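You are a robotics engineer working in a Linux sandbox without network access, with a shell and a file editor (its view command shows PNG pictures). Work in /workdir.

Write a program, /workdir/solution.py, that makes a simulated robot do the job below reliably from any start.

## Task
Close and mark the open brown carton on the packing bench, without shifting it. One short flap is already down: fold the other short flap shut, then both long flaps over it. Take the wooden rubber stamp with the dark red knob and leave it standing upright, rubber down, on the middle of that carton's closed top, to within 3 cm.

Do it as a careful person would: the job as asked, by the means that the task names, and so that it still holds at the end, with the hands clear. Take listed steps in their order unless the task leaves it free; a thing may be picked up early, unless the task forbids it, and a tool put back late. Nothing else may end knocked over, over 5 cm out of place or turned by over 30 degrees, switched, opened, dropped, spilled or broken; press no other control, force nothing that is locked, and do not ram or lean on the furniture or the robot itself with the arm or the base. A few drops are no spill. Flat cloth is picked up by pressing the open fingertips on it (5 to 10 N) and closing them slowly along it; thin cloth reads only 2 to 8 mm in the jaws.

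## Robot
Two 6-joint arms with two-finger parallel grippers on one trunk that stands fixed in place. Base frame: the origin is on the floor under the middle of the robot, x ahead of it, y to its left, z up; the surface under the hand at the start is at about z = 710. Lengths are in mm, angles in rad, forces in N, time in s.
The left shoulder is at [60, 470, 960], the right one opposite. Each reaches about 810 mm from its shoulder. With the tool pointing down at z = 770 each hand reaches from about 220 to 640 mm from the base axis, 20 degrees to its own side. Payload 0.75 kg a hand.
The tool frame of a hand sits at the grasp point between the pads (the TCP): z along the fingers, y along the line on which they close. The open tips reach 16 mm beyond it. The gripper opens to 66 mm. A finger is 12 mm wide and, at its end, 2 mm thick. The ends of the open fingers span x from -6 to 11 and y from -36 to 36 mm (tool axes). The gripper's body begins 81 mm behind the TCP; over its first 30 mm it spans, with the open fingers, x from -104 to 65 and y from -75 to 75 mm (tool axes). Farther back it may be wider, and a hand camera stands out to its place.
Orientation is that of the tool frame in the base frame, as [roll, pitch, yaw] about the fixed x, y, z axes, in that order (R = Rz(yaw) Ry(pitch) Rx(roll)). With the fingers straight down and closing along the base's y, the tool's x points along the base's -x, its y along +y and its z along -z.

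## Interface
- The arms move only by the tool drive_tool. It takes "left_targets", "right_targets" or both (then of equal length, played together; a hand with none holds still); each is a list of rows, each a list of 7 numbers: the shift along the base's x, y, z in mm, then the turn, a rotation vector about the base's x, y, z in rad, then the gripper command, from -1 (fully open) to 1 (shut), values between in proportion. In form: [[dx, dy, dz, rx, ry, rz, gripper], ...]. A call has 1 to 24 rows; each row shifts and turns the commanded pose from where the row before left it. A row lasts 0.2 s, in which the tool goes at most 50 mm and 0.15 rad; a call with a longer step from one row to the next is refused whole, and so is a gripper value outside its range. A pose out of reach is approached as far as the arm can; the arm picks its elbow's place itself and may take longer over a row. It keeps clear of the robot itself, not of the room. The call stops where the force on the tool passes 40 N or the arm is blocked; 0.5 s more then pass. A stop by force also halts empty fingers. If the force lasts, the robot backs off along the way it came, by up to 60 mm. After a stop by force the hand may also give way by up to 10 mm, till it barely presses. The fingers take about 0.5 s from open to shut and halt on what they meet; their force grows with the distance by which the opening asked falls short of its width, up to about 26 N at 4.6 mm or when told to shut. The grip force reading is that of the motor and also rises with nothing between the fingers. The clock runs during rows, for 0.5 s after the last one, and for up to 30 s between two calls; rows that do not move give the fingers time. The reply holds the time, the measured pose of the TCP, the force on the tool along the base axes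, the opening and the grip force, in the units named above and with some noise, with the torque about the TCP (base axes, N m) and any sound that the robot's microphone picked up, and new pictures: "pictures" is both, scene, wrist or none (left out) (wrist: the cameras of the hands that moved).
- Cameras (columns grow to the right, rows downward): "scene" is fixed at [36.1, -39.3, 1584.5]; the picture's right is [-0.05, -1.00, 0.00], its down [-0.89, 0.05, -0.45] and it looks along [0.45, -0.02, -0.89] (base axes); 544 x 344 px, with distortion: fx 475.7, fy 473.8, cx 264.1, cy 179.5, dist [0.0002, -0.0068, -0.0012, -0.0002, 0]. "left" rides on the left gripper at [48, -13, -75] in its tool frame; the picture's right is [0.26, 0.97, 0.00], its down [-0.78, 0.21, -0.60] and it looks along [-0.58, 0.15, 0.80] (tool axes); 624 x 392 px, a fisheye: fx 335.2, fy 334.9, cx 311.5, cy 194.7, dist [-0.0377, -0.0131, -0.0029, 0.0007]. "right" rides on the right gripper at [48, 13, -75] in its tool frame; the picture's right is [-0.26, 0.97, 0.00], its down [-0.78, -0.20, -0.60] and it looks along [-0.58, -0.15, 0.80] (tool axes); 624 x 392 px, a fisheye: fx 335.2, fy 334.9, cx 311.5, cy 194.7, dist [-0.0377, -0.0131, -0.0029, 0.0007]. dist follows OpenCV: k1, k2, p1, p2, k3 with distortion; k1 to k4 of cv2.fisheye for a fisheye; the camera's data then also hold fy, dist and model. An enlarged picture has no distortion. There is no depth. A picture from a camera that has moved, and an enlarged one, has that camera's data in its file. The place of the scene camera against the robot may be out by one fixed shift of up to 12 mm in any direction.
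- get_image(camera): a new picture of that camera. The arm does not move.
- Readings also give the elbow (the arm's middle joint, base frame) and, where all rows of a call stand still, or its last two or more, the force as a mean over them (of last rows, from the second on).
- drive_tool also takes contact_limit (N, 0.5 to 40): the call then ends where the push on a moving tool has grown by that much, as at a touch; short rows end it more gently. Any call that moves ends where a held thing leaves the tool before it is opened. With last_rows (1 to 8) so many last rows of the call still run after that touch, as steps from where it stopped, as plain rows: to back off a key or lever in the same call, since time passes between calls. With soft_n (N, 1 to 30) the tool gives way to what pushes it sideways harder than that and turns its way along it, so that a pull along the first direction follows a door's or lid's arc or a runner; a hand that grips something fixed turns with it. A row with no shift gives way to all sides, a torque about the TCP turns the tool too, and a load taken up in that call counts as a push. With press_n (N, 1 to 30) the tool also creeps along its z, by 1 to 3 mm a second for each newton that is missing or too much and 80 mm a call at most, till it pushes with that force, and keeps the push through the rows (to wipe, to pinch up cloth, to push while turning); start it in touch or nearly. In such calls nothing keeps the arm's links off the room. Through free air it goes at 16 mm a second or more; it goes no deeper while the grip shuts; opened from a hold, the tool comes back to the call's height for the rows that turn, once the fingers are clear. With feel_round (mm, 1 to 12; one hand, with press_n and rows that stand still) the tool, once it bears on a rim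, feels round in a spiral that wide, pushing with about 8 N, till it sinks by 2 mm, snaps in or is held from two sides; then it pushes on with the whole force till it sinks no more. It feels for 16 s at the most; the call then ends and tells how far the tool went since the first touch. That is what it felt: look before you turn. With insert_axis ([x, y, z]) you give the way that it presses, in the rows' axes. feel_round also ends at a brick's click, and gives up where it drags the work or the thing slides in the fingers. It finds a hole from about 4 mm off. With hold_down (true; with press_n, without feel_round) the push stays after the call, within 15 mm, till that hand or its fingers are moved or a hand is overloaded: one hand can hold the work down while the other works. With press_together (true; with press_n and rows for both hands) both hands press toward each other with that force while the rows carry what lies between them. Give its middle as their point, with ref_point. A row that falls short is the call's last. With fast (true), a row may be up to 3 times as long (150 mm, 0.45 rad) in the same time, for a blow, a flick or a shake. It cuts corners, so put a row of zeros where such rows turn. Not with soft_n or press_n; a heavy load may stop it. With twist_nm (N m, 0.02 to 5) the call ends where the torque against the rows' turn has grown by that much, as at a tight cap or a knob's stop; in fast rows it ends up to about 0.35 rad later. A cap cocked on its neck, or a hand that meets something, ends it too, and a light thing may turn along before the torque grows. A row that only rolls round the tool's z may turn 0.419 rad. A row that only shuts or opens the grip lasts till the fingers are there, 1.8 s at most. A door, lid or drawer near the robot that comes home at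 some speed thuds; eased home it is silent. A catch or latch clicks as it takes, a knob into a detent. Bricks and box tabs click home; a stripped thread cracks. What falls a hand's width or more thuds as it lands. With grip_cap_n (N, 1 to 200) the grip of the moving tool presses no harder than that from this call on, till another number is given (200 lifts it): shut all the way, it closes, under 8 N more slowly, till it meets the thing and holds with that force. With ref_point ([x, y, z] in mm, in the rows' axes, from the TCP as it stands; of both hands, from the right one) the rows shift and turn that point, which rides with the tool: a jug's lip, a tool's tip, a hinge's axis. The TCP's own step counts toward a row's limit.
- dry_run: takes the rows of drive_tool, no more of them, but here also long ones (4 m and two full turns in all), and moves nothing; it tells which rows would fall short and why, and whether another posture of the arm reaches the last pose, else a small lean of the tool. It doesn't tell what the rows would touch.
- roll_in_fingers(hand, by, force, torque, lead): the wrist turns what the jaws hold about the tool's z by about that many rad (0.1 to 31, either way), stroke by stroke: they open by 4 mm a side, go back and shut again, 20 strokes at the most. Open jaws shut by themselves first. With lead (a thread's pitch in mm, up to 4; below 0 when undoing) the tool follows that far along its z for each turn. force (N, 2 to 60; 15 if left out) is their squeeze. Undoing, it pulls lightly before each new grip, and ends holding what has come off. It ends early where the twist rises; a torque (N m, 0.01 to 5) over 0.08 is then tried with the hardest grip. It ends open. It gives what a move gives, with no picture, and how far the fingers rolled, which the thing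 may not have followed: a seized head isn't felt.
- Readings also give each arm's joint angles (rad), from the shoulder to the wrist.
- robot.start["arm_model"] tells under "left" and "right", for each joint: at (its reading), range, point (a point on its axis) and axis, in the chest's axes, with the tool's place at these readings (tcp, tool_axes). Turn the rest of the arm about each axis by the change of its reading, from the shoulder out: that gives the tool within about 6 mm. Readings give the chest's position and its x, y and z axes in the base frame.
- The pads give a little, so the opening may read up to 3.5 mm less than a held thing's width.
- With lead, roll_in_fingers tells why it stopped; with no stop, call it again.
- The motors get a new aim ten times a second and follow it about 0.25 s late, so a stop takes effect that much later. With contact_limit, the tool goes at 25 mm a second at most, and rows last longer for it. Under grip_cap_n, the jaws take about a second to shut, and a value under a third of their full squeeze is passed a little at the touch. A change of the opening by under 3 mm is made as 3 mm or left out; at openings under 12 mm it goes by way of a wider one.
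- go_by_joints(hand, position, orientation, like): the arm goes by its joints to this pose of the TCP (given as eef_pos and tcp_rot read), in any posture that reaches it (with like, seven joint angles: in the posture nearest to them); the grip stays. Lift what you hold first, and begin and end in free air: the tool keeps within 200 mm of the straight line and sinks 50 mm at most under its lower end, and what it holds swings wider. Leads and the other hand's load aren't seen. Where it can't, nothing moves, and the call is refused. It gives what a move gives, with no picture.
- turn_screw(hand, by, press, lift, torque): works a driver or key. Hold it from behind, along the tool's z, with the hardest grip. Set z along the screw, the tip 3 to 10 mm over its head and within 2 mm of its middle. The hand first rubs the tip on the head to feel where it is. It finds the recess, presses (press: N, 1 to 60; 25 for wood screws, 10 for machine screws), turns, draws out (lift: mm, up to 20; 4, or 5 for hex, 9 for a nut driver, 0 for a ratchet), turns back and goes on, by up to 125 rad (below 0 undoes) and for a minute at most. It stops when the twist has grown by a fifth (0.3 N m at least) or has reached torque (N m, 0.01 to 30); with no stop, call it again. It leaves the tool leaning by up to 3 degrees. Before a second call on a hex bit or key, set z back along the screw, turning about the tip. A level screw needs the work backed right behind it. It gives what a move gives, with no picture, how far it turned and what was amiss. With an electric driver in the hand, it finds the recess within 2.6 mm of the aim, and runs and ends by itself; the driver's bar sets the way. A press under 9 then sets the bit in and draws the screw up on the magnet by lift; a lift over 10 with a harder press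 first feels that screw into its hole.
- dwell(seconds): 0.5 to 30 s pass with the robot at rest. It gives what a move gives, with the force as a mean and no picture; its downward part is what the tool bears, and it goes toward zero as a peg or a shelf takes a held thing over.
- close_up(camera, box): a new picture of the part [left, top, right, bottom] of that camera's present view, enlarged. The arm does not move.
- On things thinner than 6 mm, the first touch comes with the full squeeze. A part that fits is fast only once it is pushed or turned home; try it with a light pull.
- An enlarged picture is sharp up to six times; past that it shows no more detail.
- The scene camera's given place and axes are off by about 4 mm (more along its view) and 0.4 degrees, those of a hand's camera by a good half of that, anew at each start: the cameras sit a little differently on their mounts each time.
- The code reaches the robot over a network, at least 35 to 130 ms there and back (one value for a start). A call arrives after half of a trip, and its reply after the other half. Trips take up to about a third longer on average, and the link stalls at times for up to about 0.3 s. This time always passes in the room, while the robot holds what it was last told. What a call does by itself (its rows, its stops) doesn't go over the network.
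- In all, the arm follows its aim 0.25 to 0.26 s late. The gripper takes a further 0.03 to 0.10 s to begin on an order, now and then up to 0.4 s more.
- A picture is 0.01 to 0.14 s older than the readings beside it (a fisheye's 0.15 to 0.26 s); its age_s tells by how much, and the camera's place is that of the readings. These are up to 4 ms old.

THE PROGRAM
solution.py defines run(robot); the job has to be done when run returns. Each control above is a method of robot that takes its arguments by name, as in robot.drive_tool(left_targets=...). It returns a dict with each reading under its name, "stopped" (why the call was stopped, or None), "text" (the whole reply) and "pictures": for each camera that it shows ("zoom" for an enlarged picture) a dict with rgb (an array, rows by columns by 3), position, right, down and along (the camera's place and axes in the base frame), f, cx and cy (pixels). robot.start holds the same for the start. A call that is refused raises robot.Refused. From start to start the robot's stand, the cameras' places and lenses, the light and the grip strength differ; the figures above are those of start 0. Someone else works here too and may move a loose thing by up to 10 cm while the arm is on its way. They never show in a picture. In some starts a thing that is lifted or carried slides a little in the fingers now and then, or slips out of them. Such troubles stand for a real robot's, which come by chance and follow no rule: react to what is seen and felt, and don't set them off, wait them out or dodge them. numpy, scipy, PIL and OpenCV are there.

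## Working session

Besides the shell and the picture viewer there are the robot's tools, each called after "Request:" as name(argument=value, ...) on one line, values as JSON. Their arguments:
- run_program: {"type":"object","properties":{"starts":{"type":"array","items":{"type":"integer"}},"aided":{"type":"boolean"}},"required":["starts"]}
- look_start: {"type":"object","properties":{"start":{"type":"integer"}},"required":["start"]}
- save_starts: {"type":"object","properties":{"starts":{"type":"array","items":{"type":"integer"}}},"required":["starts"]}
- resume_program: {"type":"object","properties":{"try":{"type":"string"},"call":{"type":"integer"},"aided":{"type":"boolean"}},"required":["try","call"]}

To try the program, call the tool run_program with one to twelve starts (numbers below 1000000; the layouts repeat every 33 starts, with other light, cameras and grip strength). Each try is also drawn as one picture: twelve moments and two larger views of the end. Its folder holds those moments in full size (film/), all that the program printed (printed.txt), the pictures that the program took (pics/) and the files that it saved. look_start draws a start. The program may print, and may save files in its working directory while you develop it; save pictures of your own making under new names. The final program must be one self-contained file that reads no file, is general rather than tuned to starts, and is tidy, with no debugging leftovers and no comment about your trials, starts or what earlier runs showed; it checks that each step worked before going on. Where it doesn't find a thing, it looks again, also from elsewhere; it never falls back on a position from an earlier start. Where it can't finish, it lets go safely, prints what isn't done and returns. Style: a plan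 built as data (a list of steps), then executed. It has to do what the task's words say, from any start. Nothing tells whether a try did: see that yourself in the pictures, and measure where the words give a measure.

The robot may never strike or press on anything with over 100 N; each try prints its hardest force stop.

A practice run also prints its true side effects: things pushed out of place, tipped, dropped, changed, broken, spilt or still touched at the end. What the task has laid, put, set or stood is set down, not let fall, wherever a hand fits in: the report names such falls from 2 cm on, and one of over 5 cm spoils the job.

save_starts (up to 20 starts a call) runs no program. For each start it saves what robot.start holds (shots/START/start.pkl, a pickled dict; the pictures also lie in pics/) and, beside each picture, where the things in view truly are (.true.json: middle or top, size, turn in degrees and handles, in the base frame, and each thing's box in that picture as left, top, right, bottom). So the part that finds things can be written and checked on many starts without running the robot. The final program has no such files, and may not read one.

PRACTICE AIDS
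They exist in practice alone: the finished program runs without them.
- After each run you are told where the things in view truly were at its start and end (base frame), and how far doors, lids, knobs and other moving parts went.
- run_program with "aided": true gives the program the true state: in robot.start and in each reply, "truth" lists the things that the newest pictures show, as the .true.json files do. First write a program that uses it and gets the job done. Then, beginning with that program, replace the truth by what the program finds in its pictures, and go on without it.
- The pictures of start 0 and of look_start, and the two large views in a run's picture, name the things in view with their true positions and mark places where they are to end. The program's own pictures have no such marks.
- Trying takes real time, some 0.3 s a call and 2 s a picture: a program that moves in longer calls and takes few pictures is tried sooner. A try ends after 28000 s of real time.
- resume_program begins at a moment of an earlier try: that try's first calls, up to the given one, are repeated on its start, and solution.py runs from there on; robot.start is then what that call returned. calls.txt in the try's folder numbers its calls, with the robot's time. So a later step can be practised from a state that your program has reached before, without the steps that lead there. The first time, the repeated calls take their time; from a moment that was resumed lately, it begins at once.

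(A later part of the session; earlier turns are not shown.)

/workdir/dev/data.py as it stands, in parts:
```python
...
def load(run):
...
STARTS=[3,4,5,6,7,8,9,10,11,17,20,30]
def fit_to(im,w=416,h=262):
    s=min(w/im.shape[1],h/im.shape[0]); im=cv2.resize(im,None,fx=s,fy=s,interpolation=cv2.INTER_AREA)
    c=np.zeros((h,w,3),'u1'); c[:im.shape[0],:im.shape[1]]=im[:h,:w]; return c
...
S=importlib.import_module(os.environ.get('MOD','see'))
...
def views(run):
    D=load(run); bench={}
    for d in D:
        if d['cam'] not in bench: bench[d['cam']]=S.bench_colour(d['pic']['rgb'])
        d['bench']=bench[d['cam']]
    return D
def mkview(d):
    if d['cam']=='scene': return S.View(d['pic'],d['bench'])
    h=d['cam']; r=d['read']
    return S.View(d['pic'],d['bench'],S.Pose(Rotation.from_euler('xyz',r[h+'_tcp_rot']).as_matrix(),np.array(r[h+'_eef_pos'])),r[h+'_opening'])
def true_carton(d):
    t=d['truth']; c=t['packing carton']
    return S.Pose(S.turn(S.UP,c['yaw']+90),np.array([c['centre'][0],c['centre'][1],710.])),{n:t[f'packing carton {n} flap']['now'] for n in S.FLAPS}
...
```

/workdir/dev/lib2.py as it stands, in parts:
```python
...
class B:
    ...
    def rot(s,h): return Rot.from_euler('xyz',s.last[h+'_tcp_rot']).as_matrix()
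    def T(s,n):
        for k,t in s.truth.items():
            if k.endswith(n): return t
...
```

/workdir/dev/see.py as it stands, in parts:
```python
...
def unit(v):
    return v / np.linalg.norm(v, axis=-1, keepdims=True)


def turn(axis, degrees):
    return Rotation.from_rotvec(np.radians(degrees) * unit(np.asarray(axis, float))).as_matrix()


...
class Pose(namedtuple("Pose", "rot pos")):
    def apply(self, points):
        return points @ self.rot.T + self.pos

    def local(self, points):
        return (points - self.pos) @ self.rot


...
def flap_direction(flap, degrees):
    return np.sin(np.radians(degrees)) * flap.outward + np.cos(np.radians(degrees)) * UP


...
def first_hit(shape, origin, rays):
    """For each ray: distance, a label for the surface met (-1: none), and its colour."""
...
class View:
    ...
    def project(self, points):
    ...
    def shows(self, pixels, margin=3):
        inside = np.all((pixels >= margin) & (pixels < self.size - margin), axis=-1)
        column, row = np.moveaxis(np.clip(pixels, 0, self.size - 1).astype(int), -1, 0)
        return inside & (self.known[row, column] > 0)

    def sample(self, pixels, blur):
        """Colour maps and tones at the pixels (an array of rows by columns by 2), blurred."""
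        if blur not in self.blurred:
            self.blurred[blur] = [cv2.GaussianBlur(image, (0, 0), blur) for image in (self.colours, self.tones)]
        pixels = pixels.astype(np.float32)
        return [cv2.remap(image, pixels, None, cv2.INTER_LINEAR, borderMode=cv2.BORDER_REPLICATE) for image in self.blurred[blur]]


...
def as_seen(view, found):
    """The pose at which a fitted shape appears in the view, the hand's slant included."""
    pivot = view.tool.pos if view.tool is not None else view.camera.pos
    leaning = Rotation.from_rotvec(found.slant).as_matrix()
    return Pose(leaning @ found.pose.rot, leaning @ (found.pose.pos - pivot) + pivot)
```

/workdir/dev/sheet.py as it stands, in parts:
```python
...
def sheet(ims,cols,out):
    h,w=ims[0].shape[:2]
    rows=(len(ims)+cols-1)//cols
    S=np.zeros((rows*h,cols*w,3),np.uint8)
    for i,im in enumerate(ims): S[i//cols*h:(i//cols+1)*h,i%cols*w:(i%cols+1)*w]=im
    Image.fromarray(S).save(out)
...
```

```bash
cd /workdir && cat dev/data.py dev/t1.py dev/t2.py dev/show.py dev/sheet.py
```

```text
import pickle,glob,numpy as np,cv2,sys
sys.path.insert(0,'/workdir/dev')
from sheet import sheet
from PIL import Image
np.set_printoptions(precision=1,suppress=True,linewidth=200)
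def load(run):
    L=pickle.load(open(f'/workdir/runs/{run}/log.pkl','rb')); out=[]; prev=None
    for e in L:
        for k,p in e['pics'].items():
            cam=k
            if k=='zoom': cam=prev
            else: prev=k
            out.append(dict(cam=cam,zoom=k=='zoom',pic=p,tag=e['tag'],truth=e['truth'],read=e['read']))
    return out
STARTS=[3,4,5,6,7,8,9,10,11,17,20,30]
def fit_to(im,w=416,h=262):
    s=min(w/im.shape[1],h/im.shape[0]); im=cv2.resize(im,None,fx=s,fy=s,interpolation=cv2.INTER_AREA)
    c=np.zeros((h,w,3),'u1'); c[:im.shape[0],:im.shape[1]]=im[:h,:w]; return c
import importlib,os
S=importlib.import_module(os.environ.get('MOD','see'))
from scipy.spatial.transform import Rotation
def views(run):
    D=load(run); bench={}
    for d in D:
        if d['cam'] not in bench: bench[d['cam']]=S.bench_colour(d['pic']['rgb'])
        d['bench']=bench[d['cam']]
    return D
def mkview(d):
    if d['cam']=='scene': return S.View(d['pic'],d['bench'])
    h=d['cam']; r=d['read']
    return S.View(d['pic'],d['bench'],S.Pose(Rotation.from_euler('xyz',r[h+'_tcp_rot']).as_matrix(),np.array(r[h+'_eef_pos'])),r[h+'_opening'])
def true_carton(d):
    t=d['truth']; c=t['packing carton']
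    return S.Pose(S.turn(S.UP,c['yaw']+90),np.array([c['centre'][0],c['centre'][1],710.])),{n:t[f'packing carton {n} flap']['now'] for n in S.FLAPS}
def true_stamp(d):
    c=d['truth']['rubber stamp']
    return S.Pose(S.turn(S.UP,c['yaw']+90),np.array(c['centre'])+(S.KNOB_HEIGHT-37.5)*S.UP)
def overlay(v,shape,pose,k=2,crop=True,pad=25):
    im=v.picture['rgb'].copy(); im=(255*(im/255.)**0.7).astype('u1'); im[v.known==0,2]=120
    im=cv2.resize(im,None,fx=k,fy=k,interpolation=cv2.INTER_CUBIC)
    o=S.Outline(v,shape,pose,spacing=5); px=(v.project(pose.apply(o.points))+0.5)*k-0.5
    for p,c in zip(px,o.coloured): cv2.circle(im,(int(p[0]*16),int(p[1]*16)),14,(0,255,255) if c else (0,255,0),-1,cv2.LINE_AA,4)
    if crop and len(px):
        a=np.maximum(px.min(0)-pad*k,0).astype(int); b=(px.max(0)+pad*k).astype(int); im=im[a[1]:b[1],a[0]:b[0]]
    return im
from data import *
ims=[]
for s in STARTS:
    D=load(f'007_start{s}'); row=[]
    for cam,tag in (('scene','open'),('right','open'),('left','short'),('right','stamp')):
        p=[d for d in D if d['cam']==cam and d['tag']==tag and not d['zoom']][0]['pic']
        im=cv2.GaussianBlur(p['rgb'].astype('f4'),(0,0),1.0)
        R,G,B=np.moveaxis(im,2,0)
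        m=(G>1.25*B)&(R>0.95*G)&(R<1.45*G)&(G>50)
        m&=G>np.percentile(G[m],50)
        ref=np.median(im[m],0); row.append(ref.round())
        n=im*np.array([200,175,95])/ref
        R,G,B=np.moveaxis(n,2,0)
        hue=(G-B)/np.maximum(R-B,3); sat=(R-B)/(R+5)
        v=cv2.applyColorMap(np.clip(hue*255,0,255).astype('u1'),cv2.COLORMAP_TURBO)[...,::-1].copy()
        v[sat<0.15]=100
        if s in (3,4,7,17,30): ims.append(fit_to(v))
    print(s,*row)
sheet(ims,4,'v.png')
from data import *
import time
ims=[]
for s in STARTS[:6]:
    for d in views(f'007_start{s}'):
        if d['tag'] not in('open','short','front','shut'): continue
        if d['zoom']!=(d['cam']=='scene') or len(ims)<0: continue
        if d['cam']=='scene' and d['pic']['f']*1>2000: continue
        v=mkview(d); P,A=true_carton(d); sh=S.carton_shape(A); t=time.time()
        if d['cam']=='scene': f=S.fit(v,sh,P,[12,12,12],[0,0,3],0,reaches=(12,6,3,1.5))
        else: f=S.fit(v,sh,P,10,0,3.5)
        print(s,d['cam'],d['tag'],'dpos',f.pose.pos-P.pos,'slant',np.degrees(f.slant),'yaw %.1f'%np.degrees(Rotation.from_matrix(f.pose.rot).as_rotvec()[2]),'%.2f %.2f %.2f'%f[2:],'%.1fs'%(time.time()-t))
        if s==8 and len(ims)<6: ims.append(fit_to(overlay(v,sh,S.as_seen(v,f),3),620,560))
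sheet(ims,3,'v.png')
import sys; sys.path.insert(0,'/workdir/dev')
from sheet import *
import glob
# show.py run pattern cols [from to]
f=sorted(glob.glob(f'/workdir/runs/{sys.argv[1]}/pics/{sys.argv[2]}.png'))
if len(sys.argv)>4: f=f[int(sys.argv[4]):int(sys.argv[5])]
ims=[]
for x in f:
    im=np.array(Image.open(x).convert('RGB')); s=min(624/im.shape[1],392/im.shape[0]); im=cv2.resize(im,None,fx=s,fy=s,interpolation=cv2.INTER_AREA)
    c=np.zeros((392,624,3),'u1'); c[:im.shape[0],:im.shape[1]]=im[:392,:624]
    cv2.putText(c,x.split('/')[-1][:-4],(5,385),0,0.6,(255,255,0),2); ims.append(c)
sheet(ims,int(sys.argv[3]),'/workdir/dev/v.png'); print(len(f))
import pickle,numpy as np,cv2,sys
from PIL import Image
def sheet(ims,cols,out):
    h,w=ims[0].shape[:2]
    rows=(len(ims)+cols-1)//cols
    S=np.zeros((rows*h,cols*w,3),np.uint8)
    for i,im in enumerate(ims): S[i//cols*h:(i//cols+1)*h,i%cols*w:(i%cols+1)*w]=im
    Image.fromarray(S).save(out)
if __name__=='__main__':
    for k in range(3):
        ims=[]
        for s in range(k*12,k*12+12):
            im=pickle.load(open(f'shots/{s}/start.pkl','rb'))['pictures']['scene']['rgb'].copy()
            cv2.putText(im,str(s),(5,335),0,0.8,(255,255,0),2); ims.append(im)
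        sheet(ims,3,f'dev/sheet{k}.png')
```

```bash
cd /workdir/dev && python3 t2.py && cat ../shots/0/pics/*scene*.true.json | head -c 5000; ls ../shots/0/pics
```

```text
3 scene open dpos [ 3.6  5.5 -8.3] slant [0. 0. 0.] yaw -0.5 0.70 0.67 1.00 0.3s
3 scene open dpos [0. 0. 0.] slant [0. 0. 0.] yaw 0.0 0.00 0.00 0.00 0.0s
3 right open dpos [-1.3  5.2 -4.1] slant [ 0.9 -0.2 -0.3] yaw 0.0 0.65 0.61 0.84 0.2s
3 right short dpos [ 0.   1.9 -5.4] slant [ 1.7 -0.1 -0.3] yaw 0.0 0.67 0.60 0.82 0.2s
3 scene short dpos [ 4.7  4.9 -5.2] slant [0. 0. 0.] yaw -0.2 0.70 0.71 1.00 0.2s
3 left short dpos [-8.9 -7.6  5. ] slant [-4.5  0.9  1.3] yaw 0.0 0.59 0.46 0.83 0.2s
3 left front dpos [-2.4 -7.   6.2] slant [-4.8  2.4  1.4] yaw 0.0 0.58 0.52 0.83 0.2s
3 left shut dpos [ -2.5 -11.8   5.7] slant [-3.7  2.2  1.2] yaw 0.0 0.65 0.80 0.87 0.1s
3 scene shut dpos [ 4.5  4.7 -1.4] slant [0. 0. 0.] yaw 0.3 0.86 0.79 1.00 0.2s
4 scene open dpos [12.9 -0.1 -2.9] slant [0. 0. 0.] yaw -0.3 0.68 0.72 1.00 0.2s
4 right open dpos [-8.3 10.6 -1.2] slant [3.4 0.4 0.3] yaw 0.0 0.62 0.56 0.83 0.2s
4 right short dpos [-9.2 10.7 -0.3] slant [3.3 0.3 0.1] yaw 0.0 0.67 0.55 0.80 0.2s
4 scene short dpos [12.1 -0.3 -1.6] slant [0. 0. 0.] yaw -0.3 0.72 0.76 1.00 0.2s
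4 left short dpos [ 5.5  1.5 -4.6] slant [ 3.3 -1.6 -1.8] yaw 0.0 0.67 0.52 0.85 0.2s
4 left front dpos [ 6.8  5.5 -5.4] slant [ 2.6 -1.2 -2.1] yaw 0.0 0.65 0.54 0.86 0.2s
4 left shut dpos [14.5  0.4 -2.8] slant [ 3.5  0.4 -1.9] yaw 0.0 0.70 0.79 0.90 0.2s
4 scene shut dpos [11.7 -0.8  1.5] slant [0. 0. 0.] yaw -0.2 0.83 0.87 1.00 0.2s
5 scene open dpos [ 12.2  -6.7 -20. ] slant [0. 0. 0.] yaw 0.1 0.70 0.75 1.00 0.2s
5 scene open dpos [0. 0. 0.] slant [0. 0. 0.] yaw 0.0 0.00 0.00 0.00 0.0s
5 right open dpos [ 0.5  3.9 -2.1] slant [ 1.2  1.5 -1.3] yaw 0.0 0.65 0.60 0.85 0.2s
5 right short dpos [ 1.   0.4 -3.6] slant [ 1.8  1.5 -1.2] yaw 0.0 0.70 0.64 0.84 0.2s
5 scene short dpos [ 11.5  -6.8 -17.8] slant [0. 0. 0.] yaw 0.1 0.72 0.76 1.00 0.2s
5 left short dpos [ 9.2 -4.8 -6.4] slant [-0.9  1.3 -0.2] yaw 0.0 0.67 0.56 0.87 0.2s
5 left front dpos [ 6.9 -5.5 -7.2] slant [-0.6  0.8 -0. ] yaw 0.0 0.65 0.56 0.86 0.2s
5 left shut dpos [ 13.6 -12.3  -3.8] slant [0.5 2.3 0.2] yaw 0.0 0.71 0.83 0.91 0.2s
5 scene shut dpos [ 11.6  -7.2 -15.4] slant [0. 0. 0.] yaw -0.1 0.80 0.83 1.00 0.2s
6 scene open dpos [ 2.5  7.9 -6.8] slant [0. 0. 0.] yaw 0.1 0.69 0.73 1.00 0.2s
6 right open dpos [-3.5  5.7  2.2] slant [ 2.1 -0.3 -4. ] yaw 0.0 0.70 0.63 0.89 0.2s
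6 right short dpos [-2.   2.5  1.6] slant [ 2.6 -0.3 -3.7] yaw 0.0 0.74 0.64 0.86 0.2s
6 scene short dpos [ 2.1  8.3 -4.5] slant [0. 0. 0.] yaw 0.2 0.71 0.74 1.00 0.2s
6 left short dpos [-2.7 -5.1  0.2] slant [-0.3 -1.2 -1.4] yaw 0.0 0.63 0.52 0.83 0.2s
6 left front dpos [ 5.  -6.2  3.1] slant [-0.1  0.5 -1.4] yaw 0.0 0.64 0.59 0.83 0.2s
6 left shut dpos [  5.  -10.1   2.3] slant [ 0.5  0.7 -1.2] yaw 0.0 0.69 0.82 0.86 0.2s
6 scene shut dpos [ 1.   7.6 -4.9] slant [0. 0. 0.] yaw 0.3 0.83 0.85 1.00 0.2s
7 scene open dpos [ 3.2 -5.8 -9.3] slant [0. 0. 0.] yaw -0.9 0.65 0.71 1.00 0.2s
7 scene open dpos [0. 0. 0.] slant [0. 0. 0.] yaw 0.0 0.00 0.00 0.00 0.0s
7 right open dpos [ 1.  -3.7 -4.7] slant [-2.5  0.4  0.7] yaw 0.0 0.66 0.59 0.86 0.2s
7 right short dpos [ 0.4 -3.2 -4.5] slant [-2.7  0.4  0.5] yaw 0.0 0.71 0.61 0.83 0.2s
7 scene short dpos [ 2.8 -5.7 -7.5] slant [0. 0. 0.] yaw -0.8 0.68 0.72 1.00 0.2s
7 left short dpos [ 5.5  2.3 -8.7] slant [ 2.8 -0.3  1.1] yaw 0.0 0.67 0.53 0.86 0.2s
7 left front dpos [ 7.   3.8 -8.7] slant [ 2.7 -0.1  1. ] yaw 0.0 0.63 0.52 0.85 0.2s
7 left shut dpos [13.8 -3.1 -5.5] slant [3.9 1.4 1.3] yaw 0.0 0.70 0.78 0.92 0.2s
7 scene shut dpos [ 2.4 -5.9 -6.5] slant [0. 0. 0.] yaw -0.5 0.84 0.84 1.00 0.2s
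8 scene open dpos [10.4 -5.8 -0.2] slant [0. 0. 0.] yaw -0.3 0.66 0.68 1.00 0.2s
8 scene open dpos [0. 0. 0.] slant [0. 0. 0.] yaw 0.0 0.00 0.00 0.00 0.0s
8 right open dpos [-1.6  3.8  0.5] slant [-0.3 -0.7 -0.1] yaw 0.0 0.67 0.60 0.84 0.2s
8 right short dpos [-1.6  4.6  0.6] slant [-0.3 -0.7 -0.3] yaw 0.0 0.72 0.62 0.82 0.2s
8 scene short dpos [10.6 -4.8 -1.3] slant [0. 0. 0.] yaw -0.3 0.72 0.66 1.00 0.2s
8 left short dpos [-3.8 -7.5 -0.5] slant [ 1.2 -3.7 -3.2] yaw 0.0 0.65 0.53 0.82 0.2s
8 left front dpos [-2.4 -4.9 -1.2] slant [ 0.6 -3.4 -3.5] yaw 0.0 0.64 0.55 0.83 0.2s
8 left shut dpos [  4.5 -10.1   1.1] slant [ 1.7 -2.  -3.5] yaw 0.0 0.70 0.83 0.86 0.2s
8 scene shut dpos [10.5 -5.5 -1.4] slant [0. 0. 0.] yaw 0.2 0.73 0.73 1.00 0.2s
{"time_s": 0.0, "things": [{"name": "packing carton right flap", "centre": [420.0, -85.0, 866.0], "handles": [[420.0, -87.0, 888.0]], "moves": "turns", "axis": [1.0, 0.0, 0.0], "pivot": [420.0, -82.0, 837.0], "now": 5.0, "shut_open": [-90.0, 60.0], "box": [279, 129, 288, 196]}, {"name": "packing carton back flap", "centre": [479.0, 0.0, 870.0], "handles": [[480.0, 0.0, 892.0]], "moves": "turns", "axis": [0.0, 1.0, 0.0], "pivot": [477.0, 0.0, 842.0], "now": 4.0, "shut_open": [-90.0, 60.0], "box": [186, 122, 279, 146]}, {"name": "packing carton front flap", "centre": [360.0, 0.0, 870.0], "handles": [[358.0, 0.0, 892.0]], "moves": "turns", "axis": [0.0, -1.0, 0.0], "pivot": [363.0, 0.0, 842.0], "now": 6.0, "shut_open": [-90.0, 60.0], "box": [184, 187, 285, 204]}, {"name": "rubber stamp", "centre": [364.0, -248.0, 761.0], "size": [56.0, 29.0, 75.0], "yaw": -90.0, "tilt": 0, "foot_top_z": [724.0, 799.0], "box": [352, 199, 385, 225]}, {"name": "packing carton", "centre": [420.0, 0.0, 773.0], "size": [168.0, 118.0, 127.0], "yaw": -90.0, "tilt":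 0, "foot_top_z": [710.0, 837.0], "box": [187, 142, 285, 231]}, {"name": "packing carton left flap", "centre": [420.0, 53.0, 837.0], "handles": [[420.0, 31.0, 837.0]], "moves": "turns", "axis": [-1.0, 0.0, 0.0], "pivot": [420.0, 82.0, 837.0], "now": -90.0, "shut_open": [-90.0, 60.0], "box": [187, 147, 222, 190]}, {"name": "jar candle", "centre": [420.0, 0.0, 761.0], "size": [80.0, 80.0, 90.0], "yaw": -90.0, "tilt": 0, "foot_top_z": [716.0, 806.0], "box": [222, 161, 258, 189]}, {"name": "ink pad", "centre": [400.0, -248.0, 718.0], "size": [110.0, 144.0, 16.0], "yaw": -90.0, "tilt": 0, "foot_top_z": [710.0, 726.0], "box": [332, 169, 399, 240]}]}000_left.json
000_left.png
000_left.true.json
000_right.json
000_right.png
000_right.true.json
000_scene.json
000_scene.png
000_scene.true.json
```

View /workdir/dev/v.png

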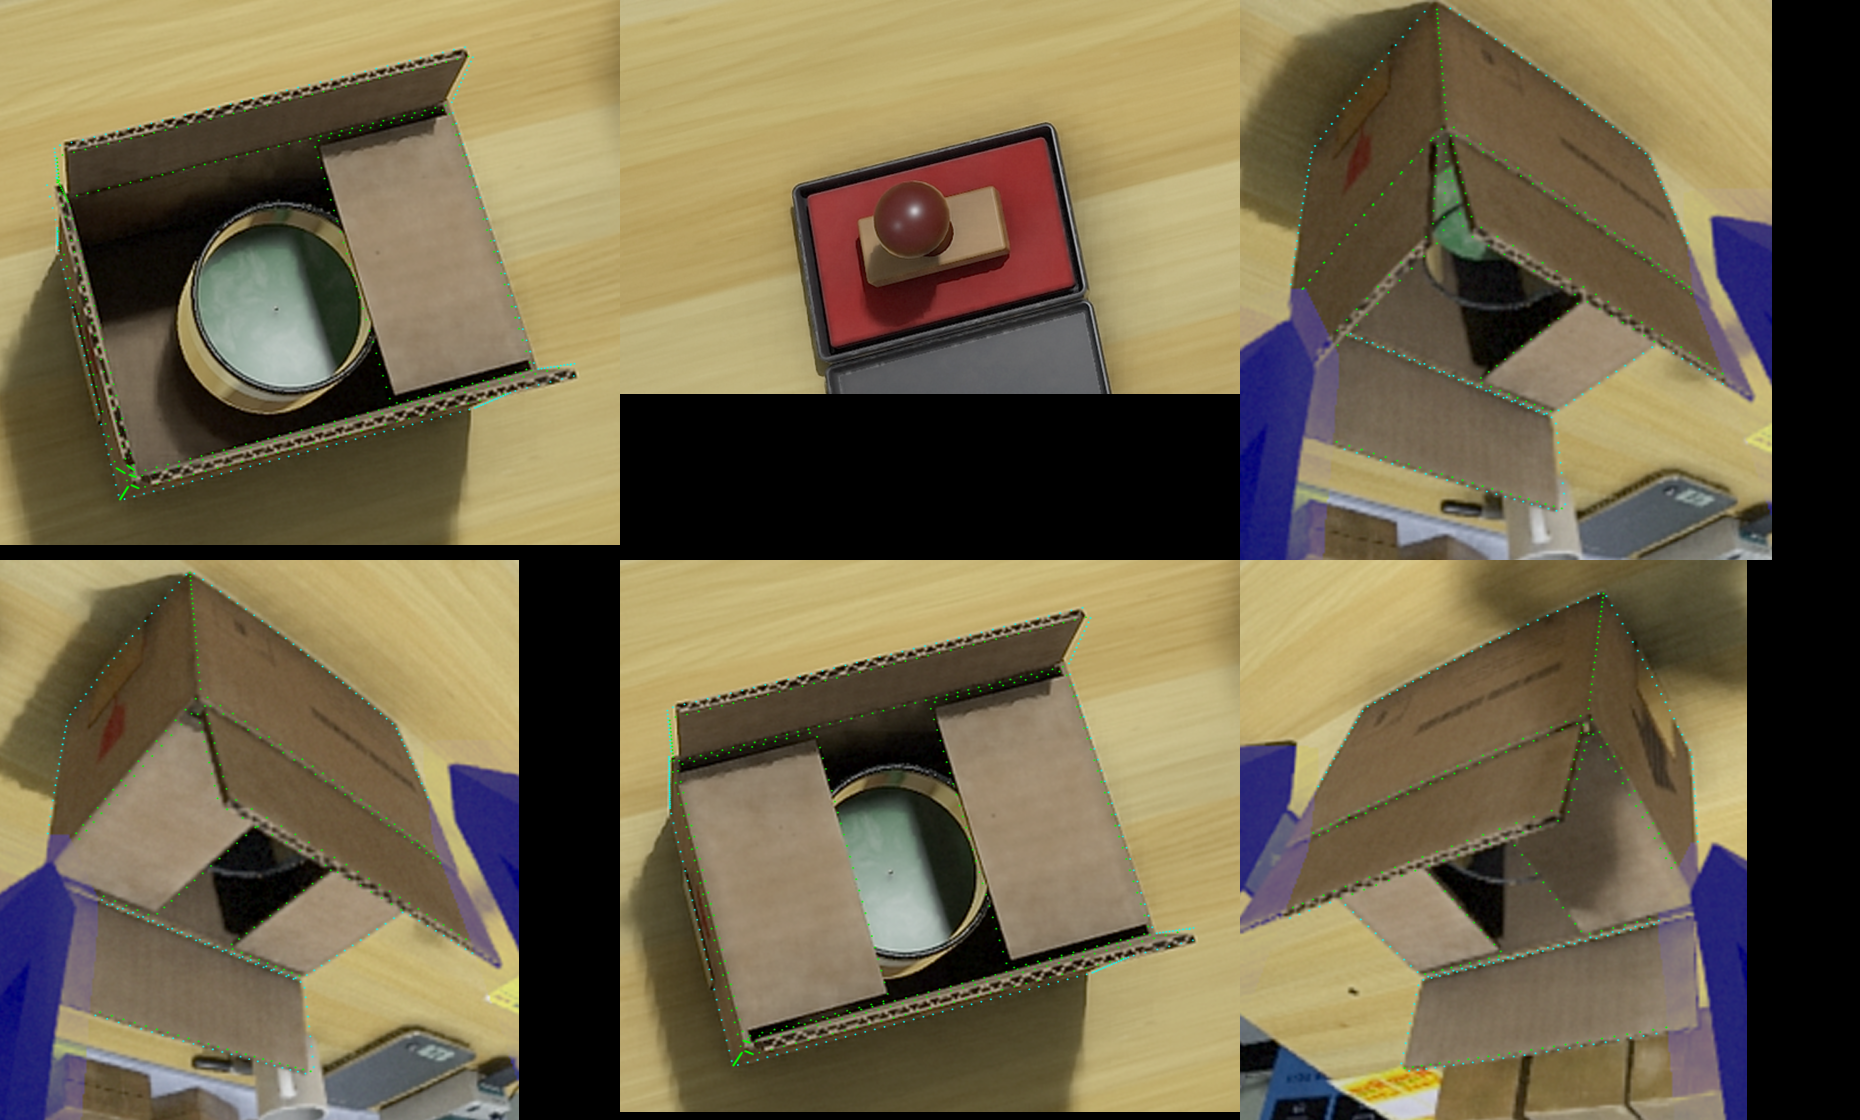

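```bash
cd /workdir/dev && cat > t3.py <<'E'
from data import *
ims=[]
for d in views('007_start8'):
    if d['zoom'] and d['cam']!='scene' and d['tag'] in('open','front','shut','stamp'):
        im=(255*(d['pic']['rgb']/255.)**0.7).astype('u1'); print(d['tag'],d['cam'],im.shape,d['pic']['f'])
        ims.append(fit_to(im,800,700))
sheet(ims,2,'v.png')
E
python3 t3.py
```

```text
open right (624, 624, 3) 523.9
front left (624, 624, 3) 509.3
shut left (624, 624, 3) 509.3
stamp right (624, 624, 3) 873.5
```

View /workdir/dev/v.png

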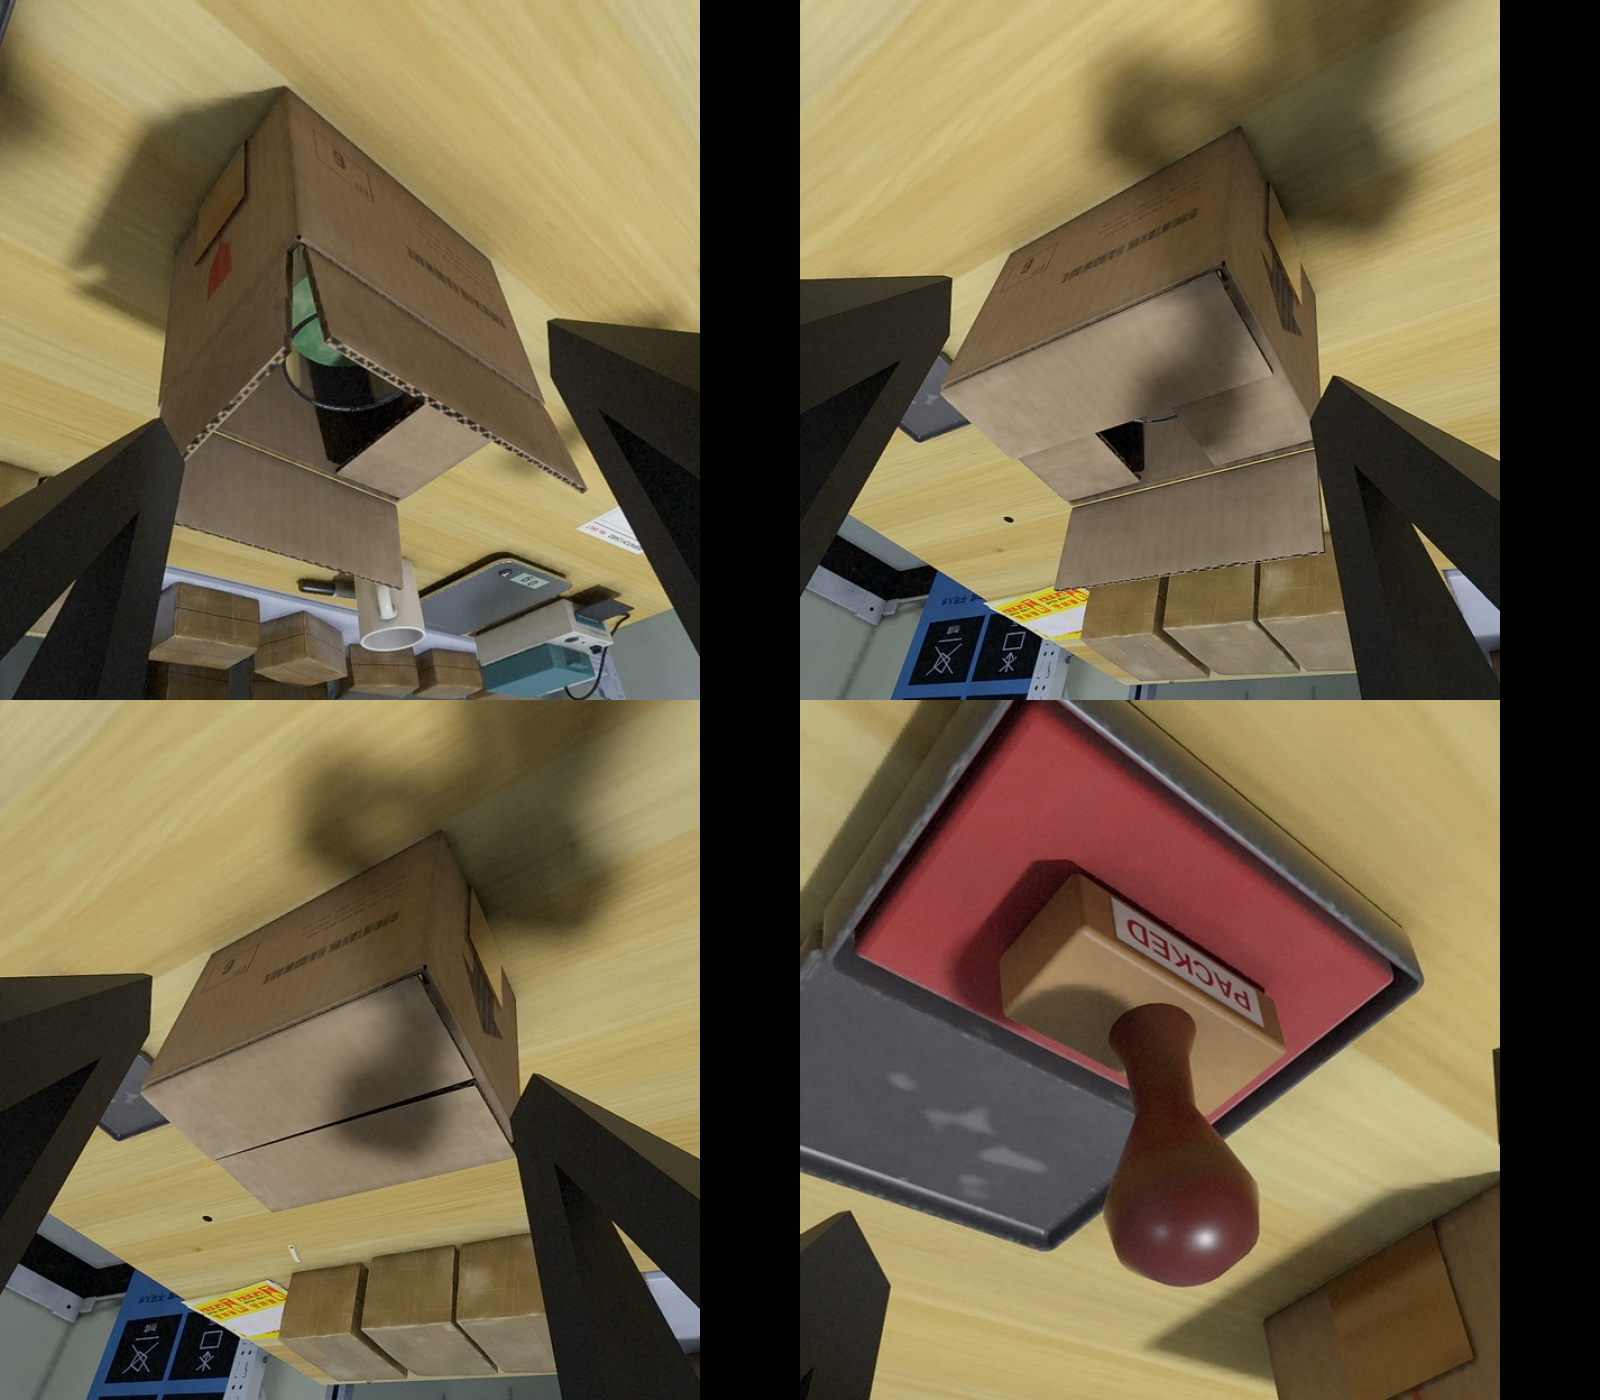

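```bash
cd /workdir/dev && python3 - <<'E'
import pickle,numpy as np
s=pickle.load(open('../shots/0/start.pkl','rb'))
m=s['arm_model']
for h in ('left','right'):
    print(h)
    for k,v in m[h].items():
        if isinstance(v,list) and isinstance(v[0],dict):
            for j in v: print('  ',j)
        else: print('  ',k,v)
print(s.keys())
E
cat > cal.py <<'E'
from data import *
import sys,time
P0=dict(bx=59,by=84,bh=127,sy=82,sz=127,sl=58,sw=108,lx=57,lz=132,ll=56,lw=166,th=2,heel=0.0,rim=130)
def shape(A,p):
    sh=[S.Box(S.Pose(np.eye(3),p['bh']/2*S.UP),np.array([p['bx'],p['by'],p['bh']/2]),S.CARD)]
    for n,f in S.FLAPS.items():
        short=n in('left','right'); k='s' if short else 'l'
        hinge=f.outward*p['sy' if short else 'lx']+p[k+'z']*S.UP
        along,d=np.cross(S.UP,f.outward),S.flap_direction(f,A[n])
        L=p[k+'l']; heel=p['heel']
        sh.append(S.Box(S.Pose(np.column_stack([along,d,np.cross(along,d)]),hinge+d*(L-heel)/2),np.array([p[k+'w']/2,(L+heel)/2,p['th']]),S.CARD))
    return sh
V=[]
for s in STARTS[::2]:
    for d in views(f'007_start{s}'):
        if d['tag'] not in('open','short','front','shut') or not d['zoom']: continue
        if d['cam']=='scene' and d['pic']['f']>2000 and d['tag']=='open' and V and V[-1][3]=='scene' : continue
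        v=mkview(d); P,A=true_carton(d); sh=shape(A,P0)
        f=S.fit(v,sh,P,[12,12,12],[0,0,3],0,reaches=(12,6,3,1.5)) if d['cam']=='scene' else S.fit(v,sh,P,10,0,3.5,reaches=(12,6,3,1.5))
        if f.score>0.4: V.append([v,A,S.as_seen(v,f),d['cam']])
print(len(V))
# edge localisation + joint least squares
from scipy.optimize import least_squares
keys=['sl','sw','ll','lw','th','bx','bh','lz','sz','heel']
def pts(sh):
    # edge points in fixed count so that they can be differentiated
    out=[];tan=[]
    for b in sh:
        for ax in range(3):
            n=12 if b.half[ax]>10 else 0
            for sg in ((1,1),(1,-1),(-1,1),(-1,-1)):
                e=np.tile(np.insert(np.array(sg,float),ax,0),(n,1)); e[:,ax]=(np.arange(n)+.5)/max(n,1)*2-1
                out.append(b.pose.apply(e*b.half)); tan.append(np.tile(b.pose.rot[:,ax],(n,1)))
    return np.vstack(out),np.vstack(tan)
p=dict(P0)
for it in range(6):
    H=np.zeros((len(keys),len(keys))); g=np.zeros(len(keys)); store=[]; res=[]
    for e in V:
        v,A,pose,cam=e; sh=shape(A,p); X,T=pts(sh); o=pose.local(v.camera.pos)
        ac=S.unit(np.cross(S.unit(X-o),T)); d=S.first_hit(sh,o,S.unit(X-o))[0]
        ca=S.first_hit(sh,o,S.unit(X+.25*ac-o))[2]; cb=S.first_hit(sh,o,S.unit(X-.25*ac-o))[2]
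        ca2=S.first_hit(sh,o,S.unit(X+7*ac-o))[2]; cb2=S.first_hit(sh,o,S.unit(X-7*ac-o))[2]
        px=v.project(pose.apply(X)); nrm=S.unit(v.project(pose.apply(X+.25*ac))-px)
        keep=(d>np.linalg.norm(X-o,axis=1)-1)&(ca!=cb)&((ca2==0)==(ca==0)*1.0)&((cb2==0)==(cb==0))&v.shows(px,8)
        keep|=(d>np.linalg.norm(X-o,axis=1)-1)&(ca!=cb)&(ca2==0)&(cb2==0)&v.shows(px,8)
        W=5 if it<3 else 3
        t=np.arange(-W,W+.1,.25); q=px[keep][:,None]+t[None,:,None]*nrm[keep][:,None]
        ta=v.sample(q+1.0*nrm[keep][:,None],.5)[1]; tb=v.sample(q-1.0*nrm[keep][:,None],.5)[1]
        st=np.linalg.norm(np.exp(ta[...,:3])-np.exp(tb[...,:3]),axis=-1); off=t[st.argmax(1)]; ok=(st.max(1)>15)&(abs(off)<W-.3)
        idx=np.where(keep)[0][ok]; off=off[ok]; n=nrm[idx]; w=1/(1+(off/1.5)**2)
        def pr(XX,pp=pose): return ((v.project(pp.apply(XX[idx]))-px[idx])*n).sum(1)
        J=[]
        for k in range(3):
            J.append(pr(X+0.1*np.eye(3)[k])/0.1)
        for k in range(3):
            J.append(pr(X@S.turn(np.eye(3)[k],0.1).T)/0.1)
        J=np.array(J).T
        D=np.array([pr(pts(shape(A,{**p,k:p[k]+0.1}))[0])/0.1 for k in keys]).T
        pri=np.diag([1e-3]*3+([100,100,1e-2] if cam=='scene' else [1e-2]*3))
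        Ai=np.linalg.inv(J.T@(w[:,None]*J)+pri); B=J.T@(w[:,None]*D); bj=J.T@(w*off)
        H+=D.T@(w[:,None]*D)-B.T@Ai@B; g+=D.T@(w*off)-B.T@Ai@bj; store.append((Ai,B,bj)); res+=list(off)
    dp=np.linalg.solve(H+np.eye(len(keys))*2,g)
    for k,x in zip(keys,dp): p[k]+=x
    for e,(Ai,B,bj) in zip(V,store):
        x=Ai@(bj-B@dp); po=e[2]; e[2]=S.Pose(po.rot@Rotation.from_rotvec(np.radians(x[3:])).as_matrix(),po.pos+po.rot@x[:3])
    print(it,'%.2f'%np.median(np.abs(res)),{k:round(p[k],1) for k in keys},np.sqrt(np.diag(np.linalg.inv(H+np.eye(len(keys))*2))).round(2))
E
python3 cal.py 2>&1 | sed 's/np.float64//g'
```

```text
left
   at [0.91036, 0.32079, 0.0, 1.17269, 0.00087, 1.66103, 0.90827]
   range [[-3.05433, 3.05433], [-1.81514, 1.22173], [0.0, 0.0], [0.03491, 3.10669], [-3.05433, 3.05433], [-1.8326, 2.19911], [-3.05433, 3.05433]]
   point [[60.0, 470.0, -48.0], [60.0, 470.0, 0.0], [60.0, 470.0, 0.0], [152.7, 350.7, 265.9], [275.0, 193.2, 281.4], [336.2, 114.5, 289.1], [335.3, 115.5, 184.4]]
   axis [[0.0, 0.0, -1.0], [0.7898, 0.6134, 0.0], [0.0, 0.0, 0.0], [0.7898, 0.6134, 0.0], [-0.6116, 0.7874, -0.0774], [0.7898, 0.6134, -0.0008], [0.0085, -0.0096, 0.9999]]
   slides [False, False, False, False, False, False, False]
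   tcp [334.5, 116.4, 89.4]
   tool_axes [[-1.0, 0.0014, 0.0077], [0.0014, 1.0, 0.0095], [-0.0077, 0.0096, -0.9999]]
right
   at [0.69132, 0.06405, 0.0, 1.43117, 0.00262, 1.65876, 0.68993]
   range [[-3.05433, 3.05433], [-1.81514, 1.22173], [0.0, 0.0], [0.03491, 3.10669], [-3.05433, 3.05433], [-1.8326, 2.19911], [-3.05433, 3.05433]]
   point [[60.0, -470.0, -48.1], [60.0, -470.0, 0.0], [60.0, -470.0, 0.0], [120.6, -419.9, 295.6], [274.2, -292.7, 310.7], [351.0, -229.2, 318.3], [349.9, -229.8, 213.5]]
   axis [[0.0, 0.0, 1.0], [-0.6375, 0.7704, 0.0], [0.0, 0.0, 0.0], [-0.6375, 0.7704, 0.0], [0.7682, 0.6357, 0.0757], [-0.6377, 0.7703, 0.0027], [-0.0111, -0.0057, -0.9999]]
   slides [False, False, False, False, False, False, False]
   tcp [348.9, -230.3, 118.5]
   tool_axes [[-0.9999, -0.0008, 0.0103], [-0.0009, 1.0, -0.0057], [-0.0103, -0.0057, -0.9999]]
dict_keys(['stopped', 'text', 'time', 'left_eef_pos', 'left_tcp_rot', 'left_ft_force', 'left_moment', 'left_opening', 'left_grip_force', 'left_joint angles', 'left_elbow', 'right_eef_pos', 'right_tcp_rot', 'right_ft_force', 'right_moment', 'right_opening', 'right_grip_force', 'right_joint angles', 'right_elbow', 'chest position', 'chest axes', 'pictures', 'arm_model'])
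48
0 0.75 {'sl': (57.6), 'sw': (106.2), 'll': (56.8), 'lw': (163.0), 'th': (1.5), 'bx': (58.7), 'bh': (128.2), 'lz': (132.8), 'sz': (128.4), 'heel': (0.9)} [0.6 0.5 0.2 0.2 0.1 0.1 0.5 0.3 0.3 0.2]
1 0.50 {'sl': (57.2), 'sw': (104.5), 'll': (56.3), 'lw': (161.2), 'th': (1.3), 'bx': (58.3), 'bh': (127.4), 'lz': (133.8), 'sz': (128.5), 'heel': (1.3)} [0.6 0.5 0.2 0.2 0.1 0.1 0.5 0.3 0.3 0.2]
2 0.25 {'sl': (56.6), 'sw': (103.5), 'll': (56.0), 'lw': (160.6), 'th': (1.3), 'bx': (57.9), 'bh': (126.7), 'lz': (134.1), 'sz': (128.3), 'heel': (1.4)} [0.6 0.5 0.2 0.1 0.1 0.1 0.5 0.3 0.2 0.1]
3 0.25 {'sl': (56.4), 'sw': (103.2), 'll': (55.8), 'lw': (160.4), 'th': (1.3), 'bx': (57.7), 'bh': (126.3), 'lz': (134.2), 'sz': (128.3), 'heel': (1.5)} [0.6 0.4 0.2 0.1 0.1 0.1 0.5 0.3 0.2 0.1]
4 0.25 {'sl': (56.4), 'sw': (103.6), 'll': (55.7), 'lw': (160.3), 'th': (1.3), 'bx': (57.6), 'bh': (125.9), 'lz': (134.4), 'sz': (128.4), 'heel': (1.4)} [0.6 0.4 0.2 0.1 0.1 0.1 0.5 0.2 0.2 0.1]
5 0.25 {'sl': (56.3), 'sw': (103.4), 'll': (55.6), 'lw': (160.2), 'th': (1.2), 'bx': (57.5), 'bh': (125.5), 'lz': (134.4), 'sz': (128.3), 'heel': (1.4)} [0.6 0.4 0.2 0.1 0.1 0.1 0.5 0.2 0.2 0.1]
```

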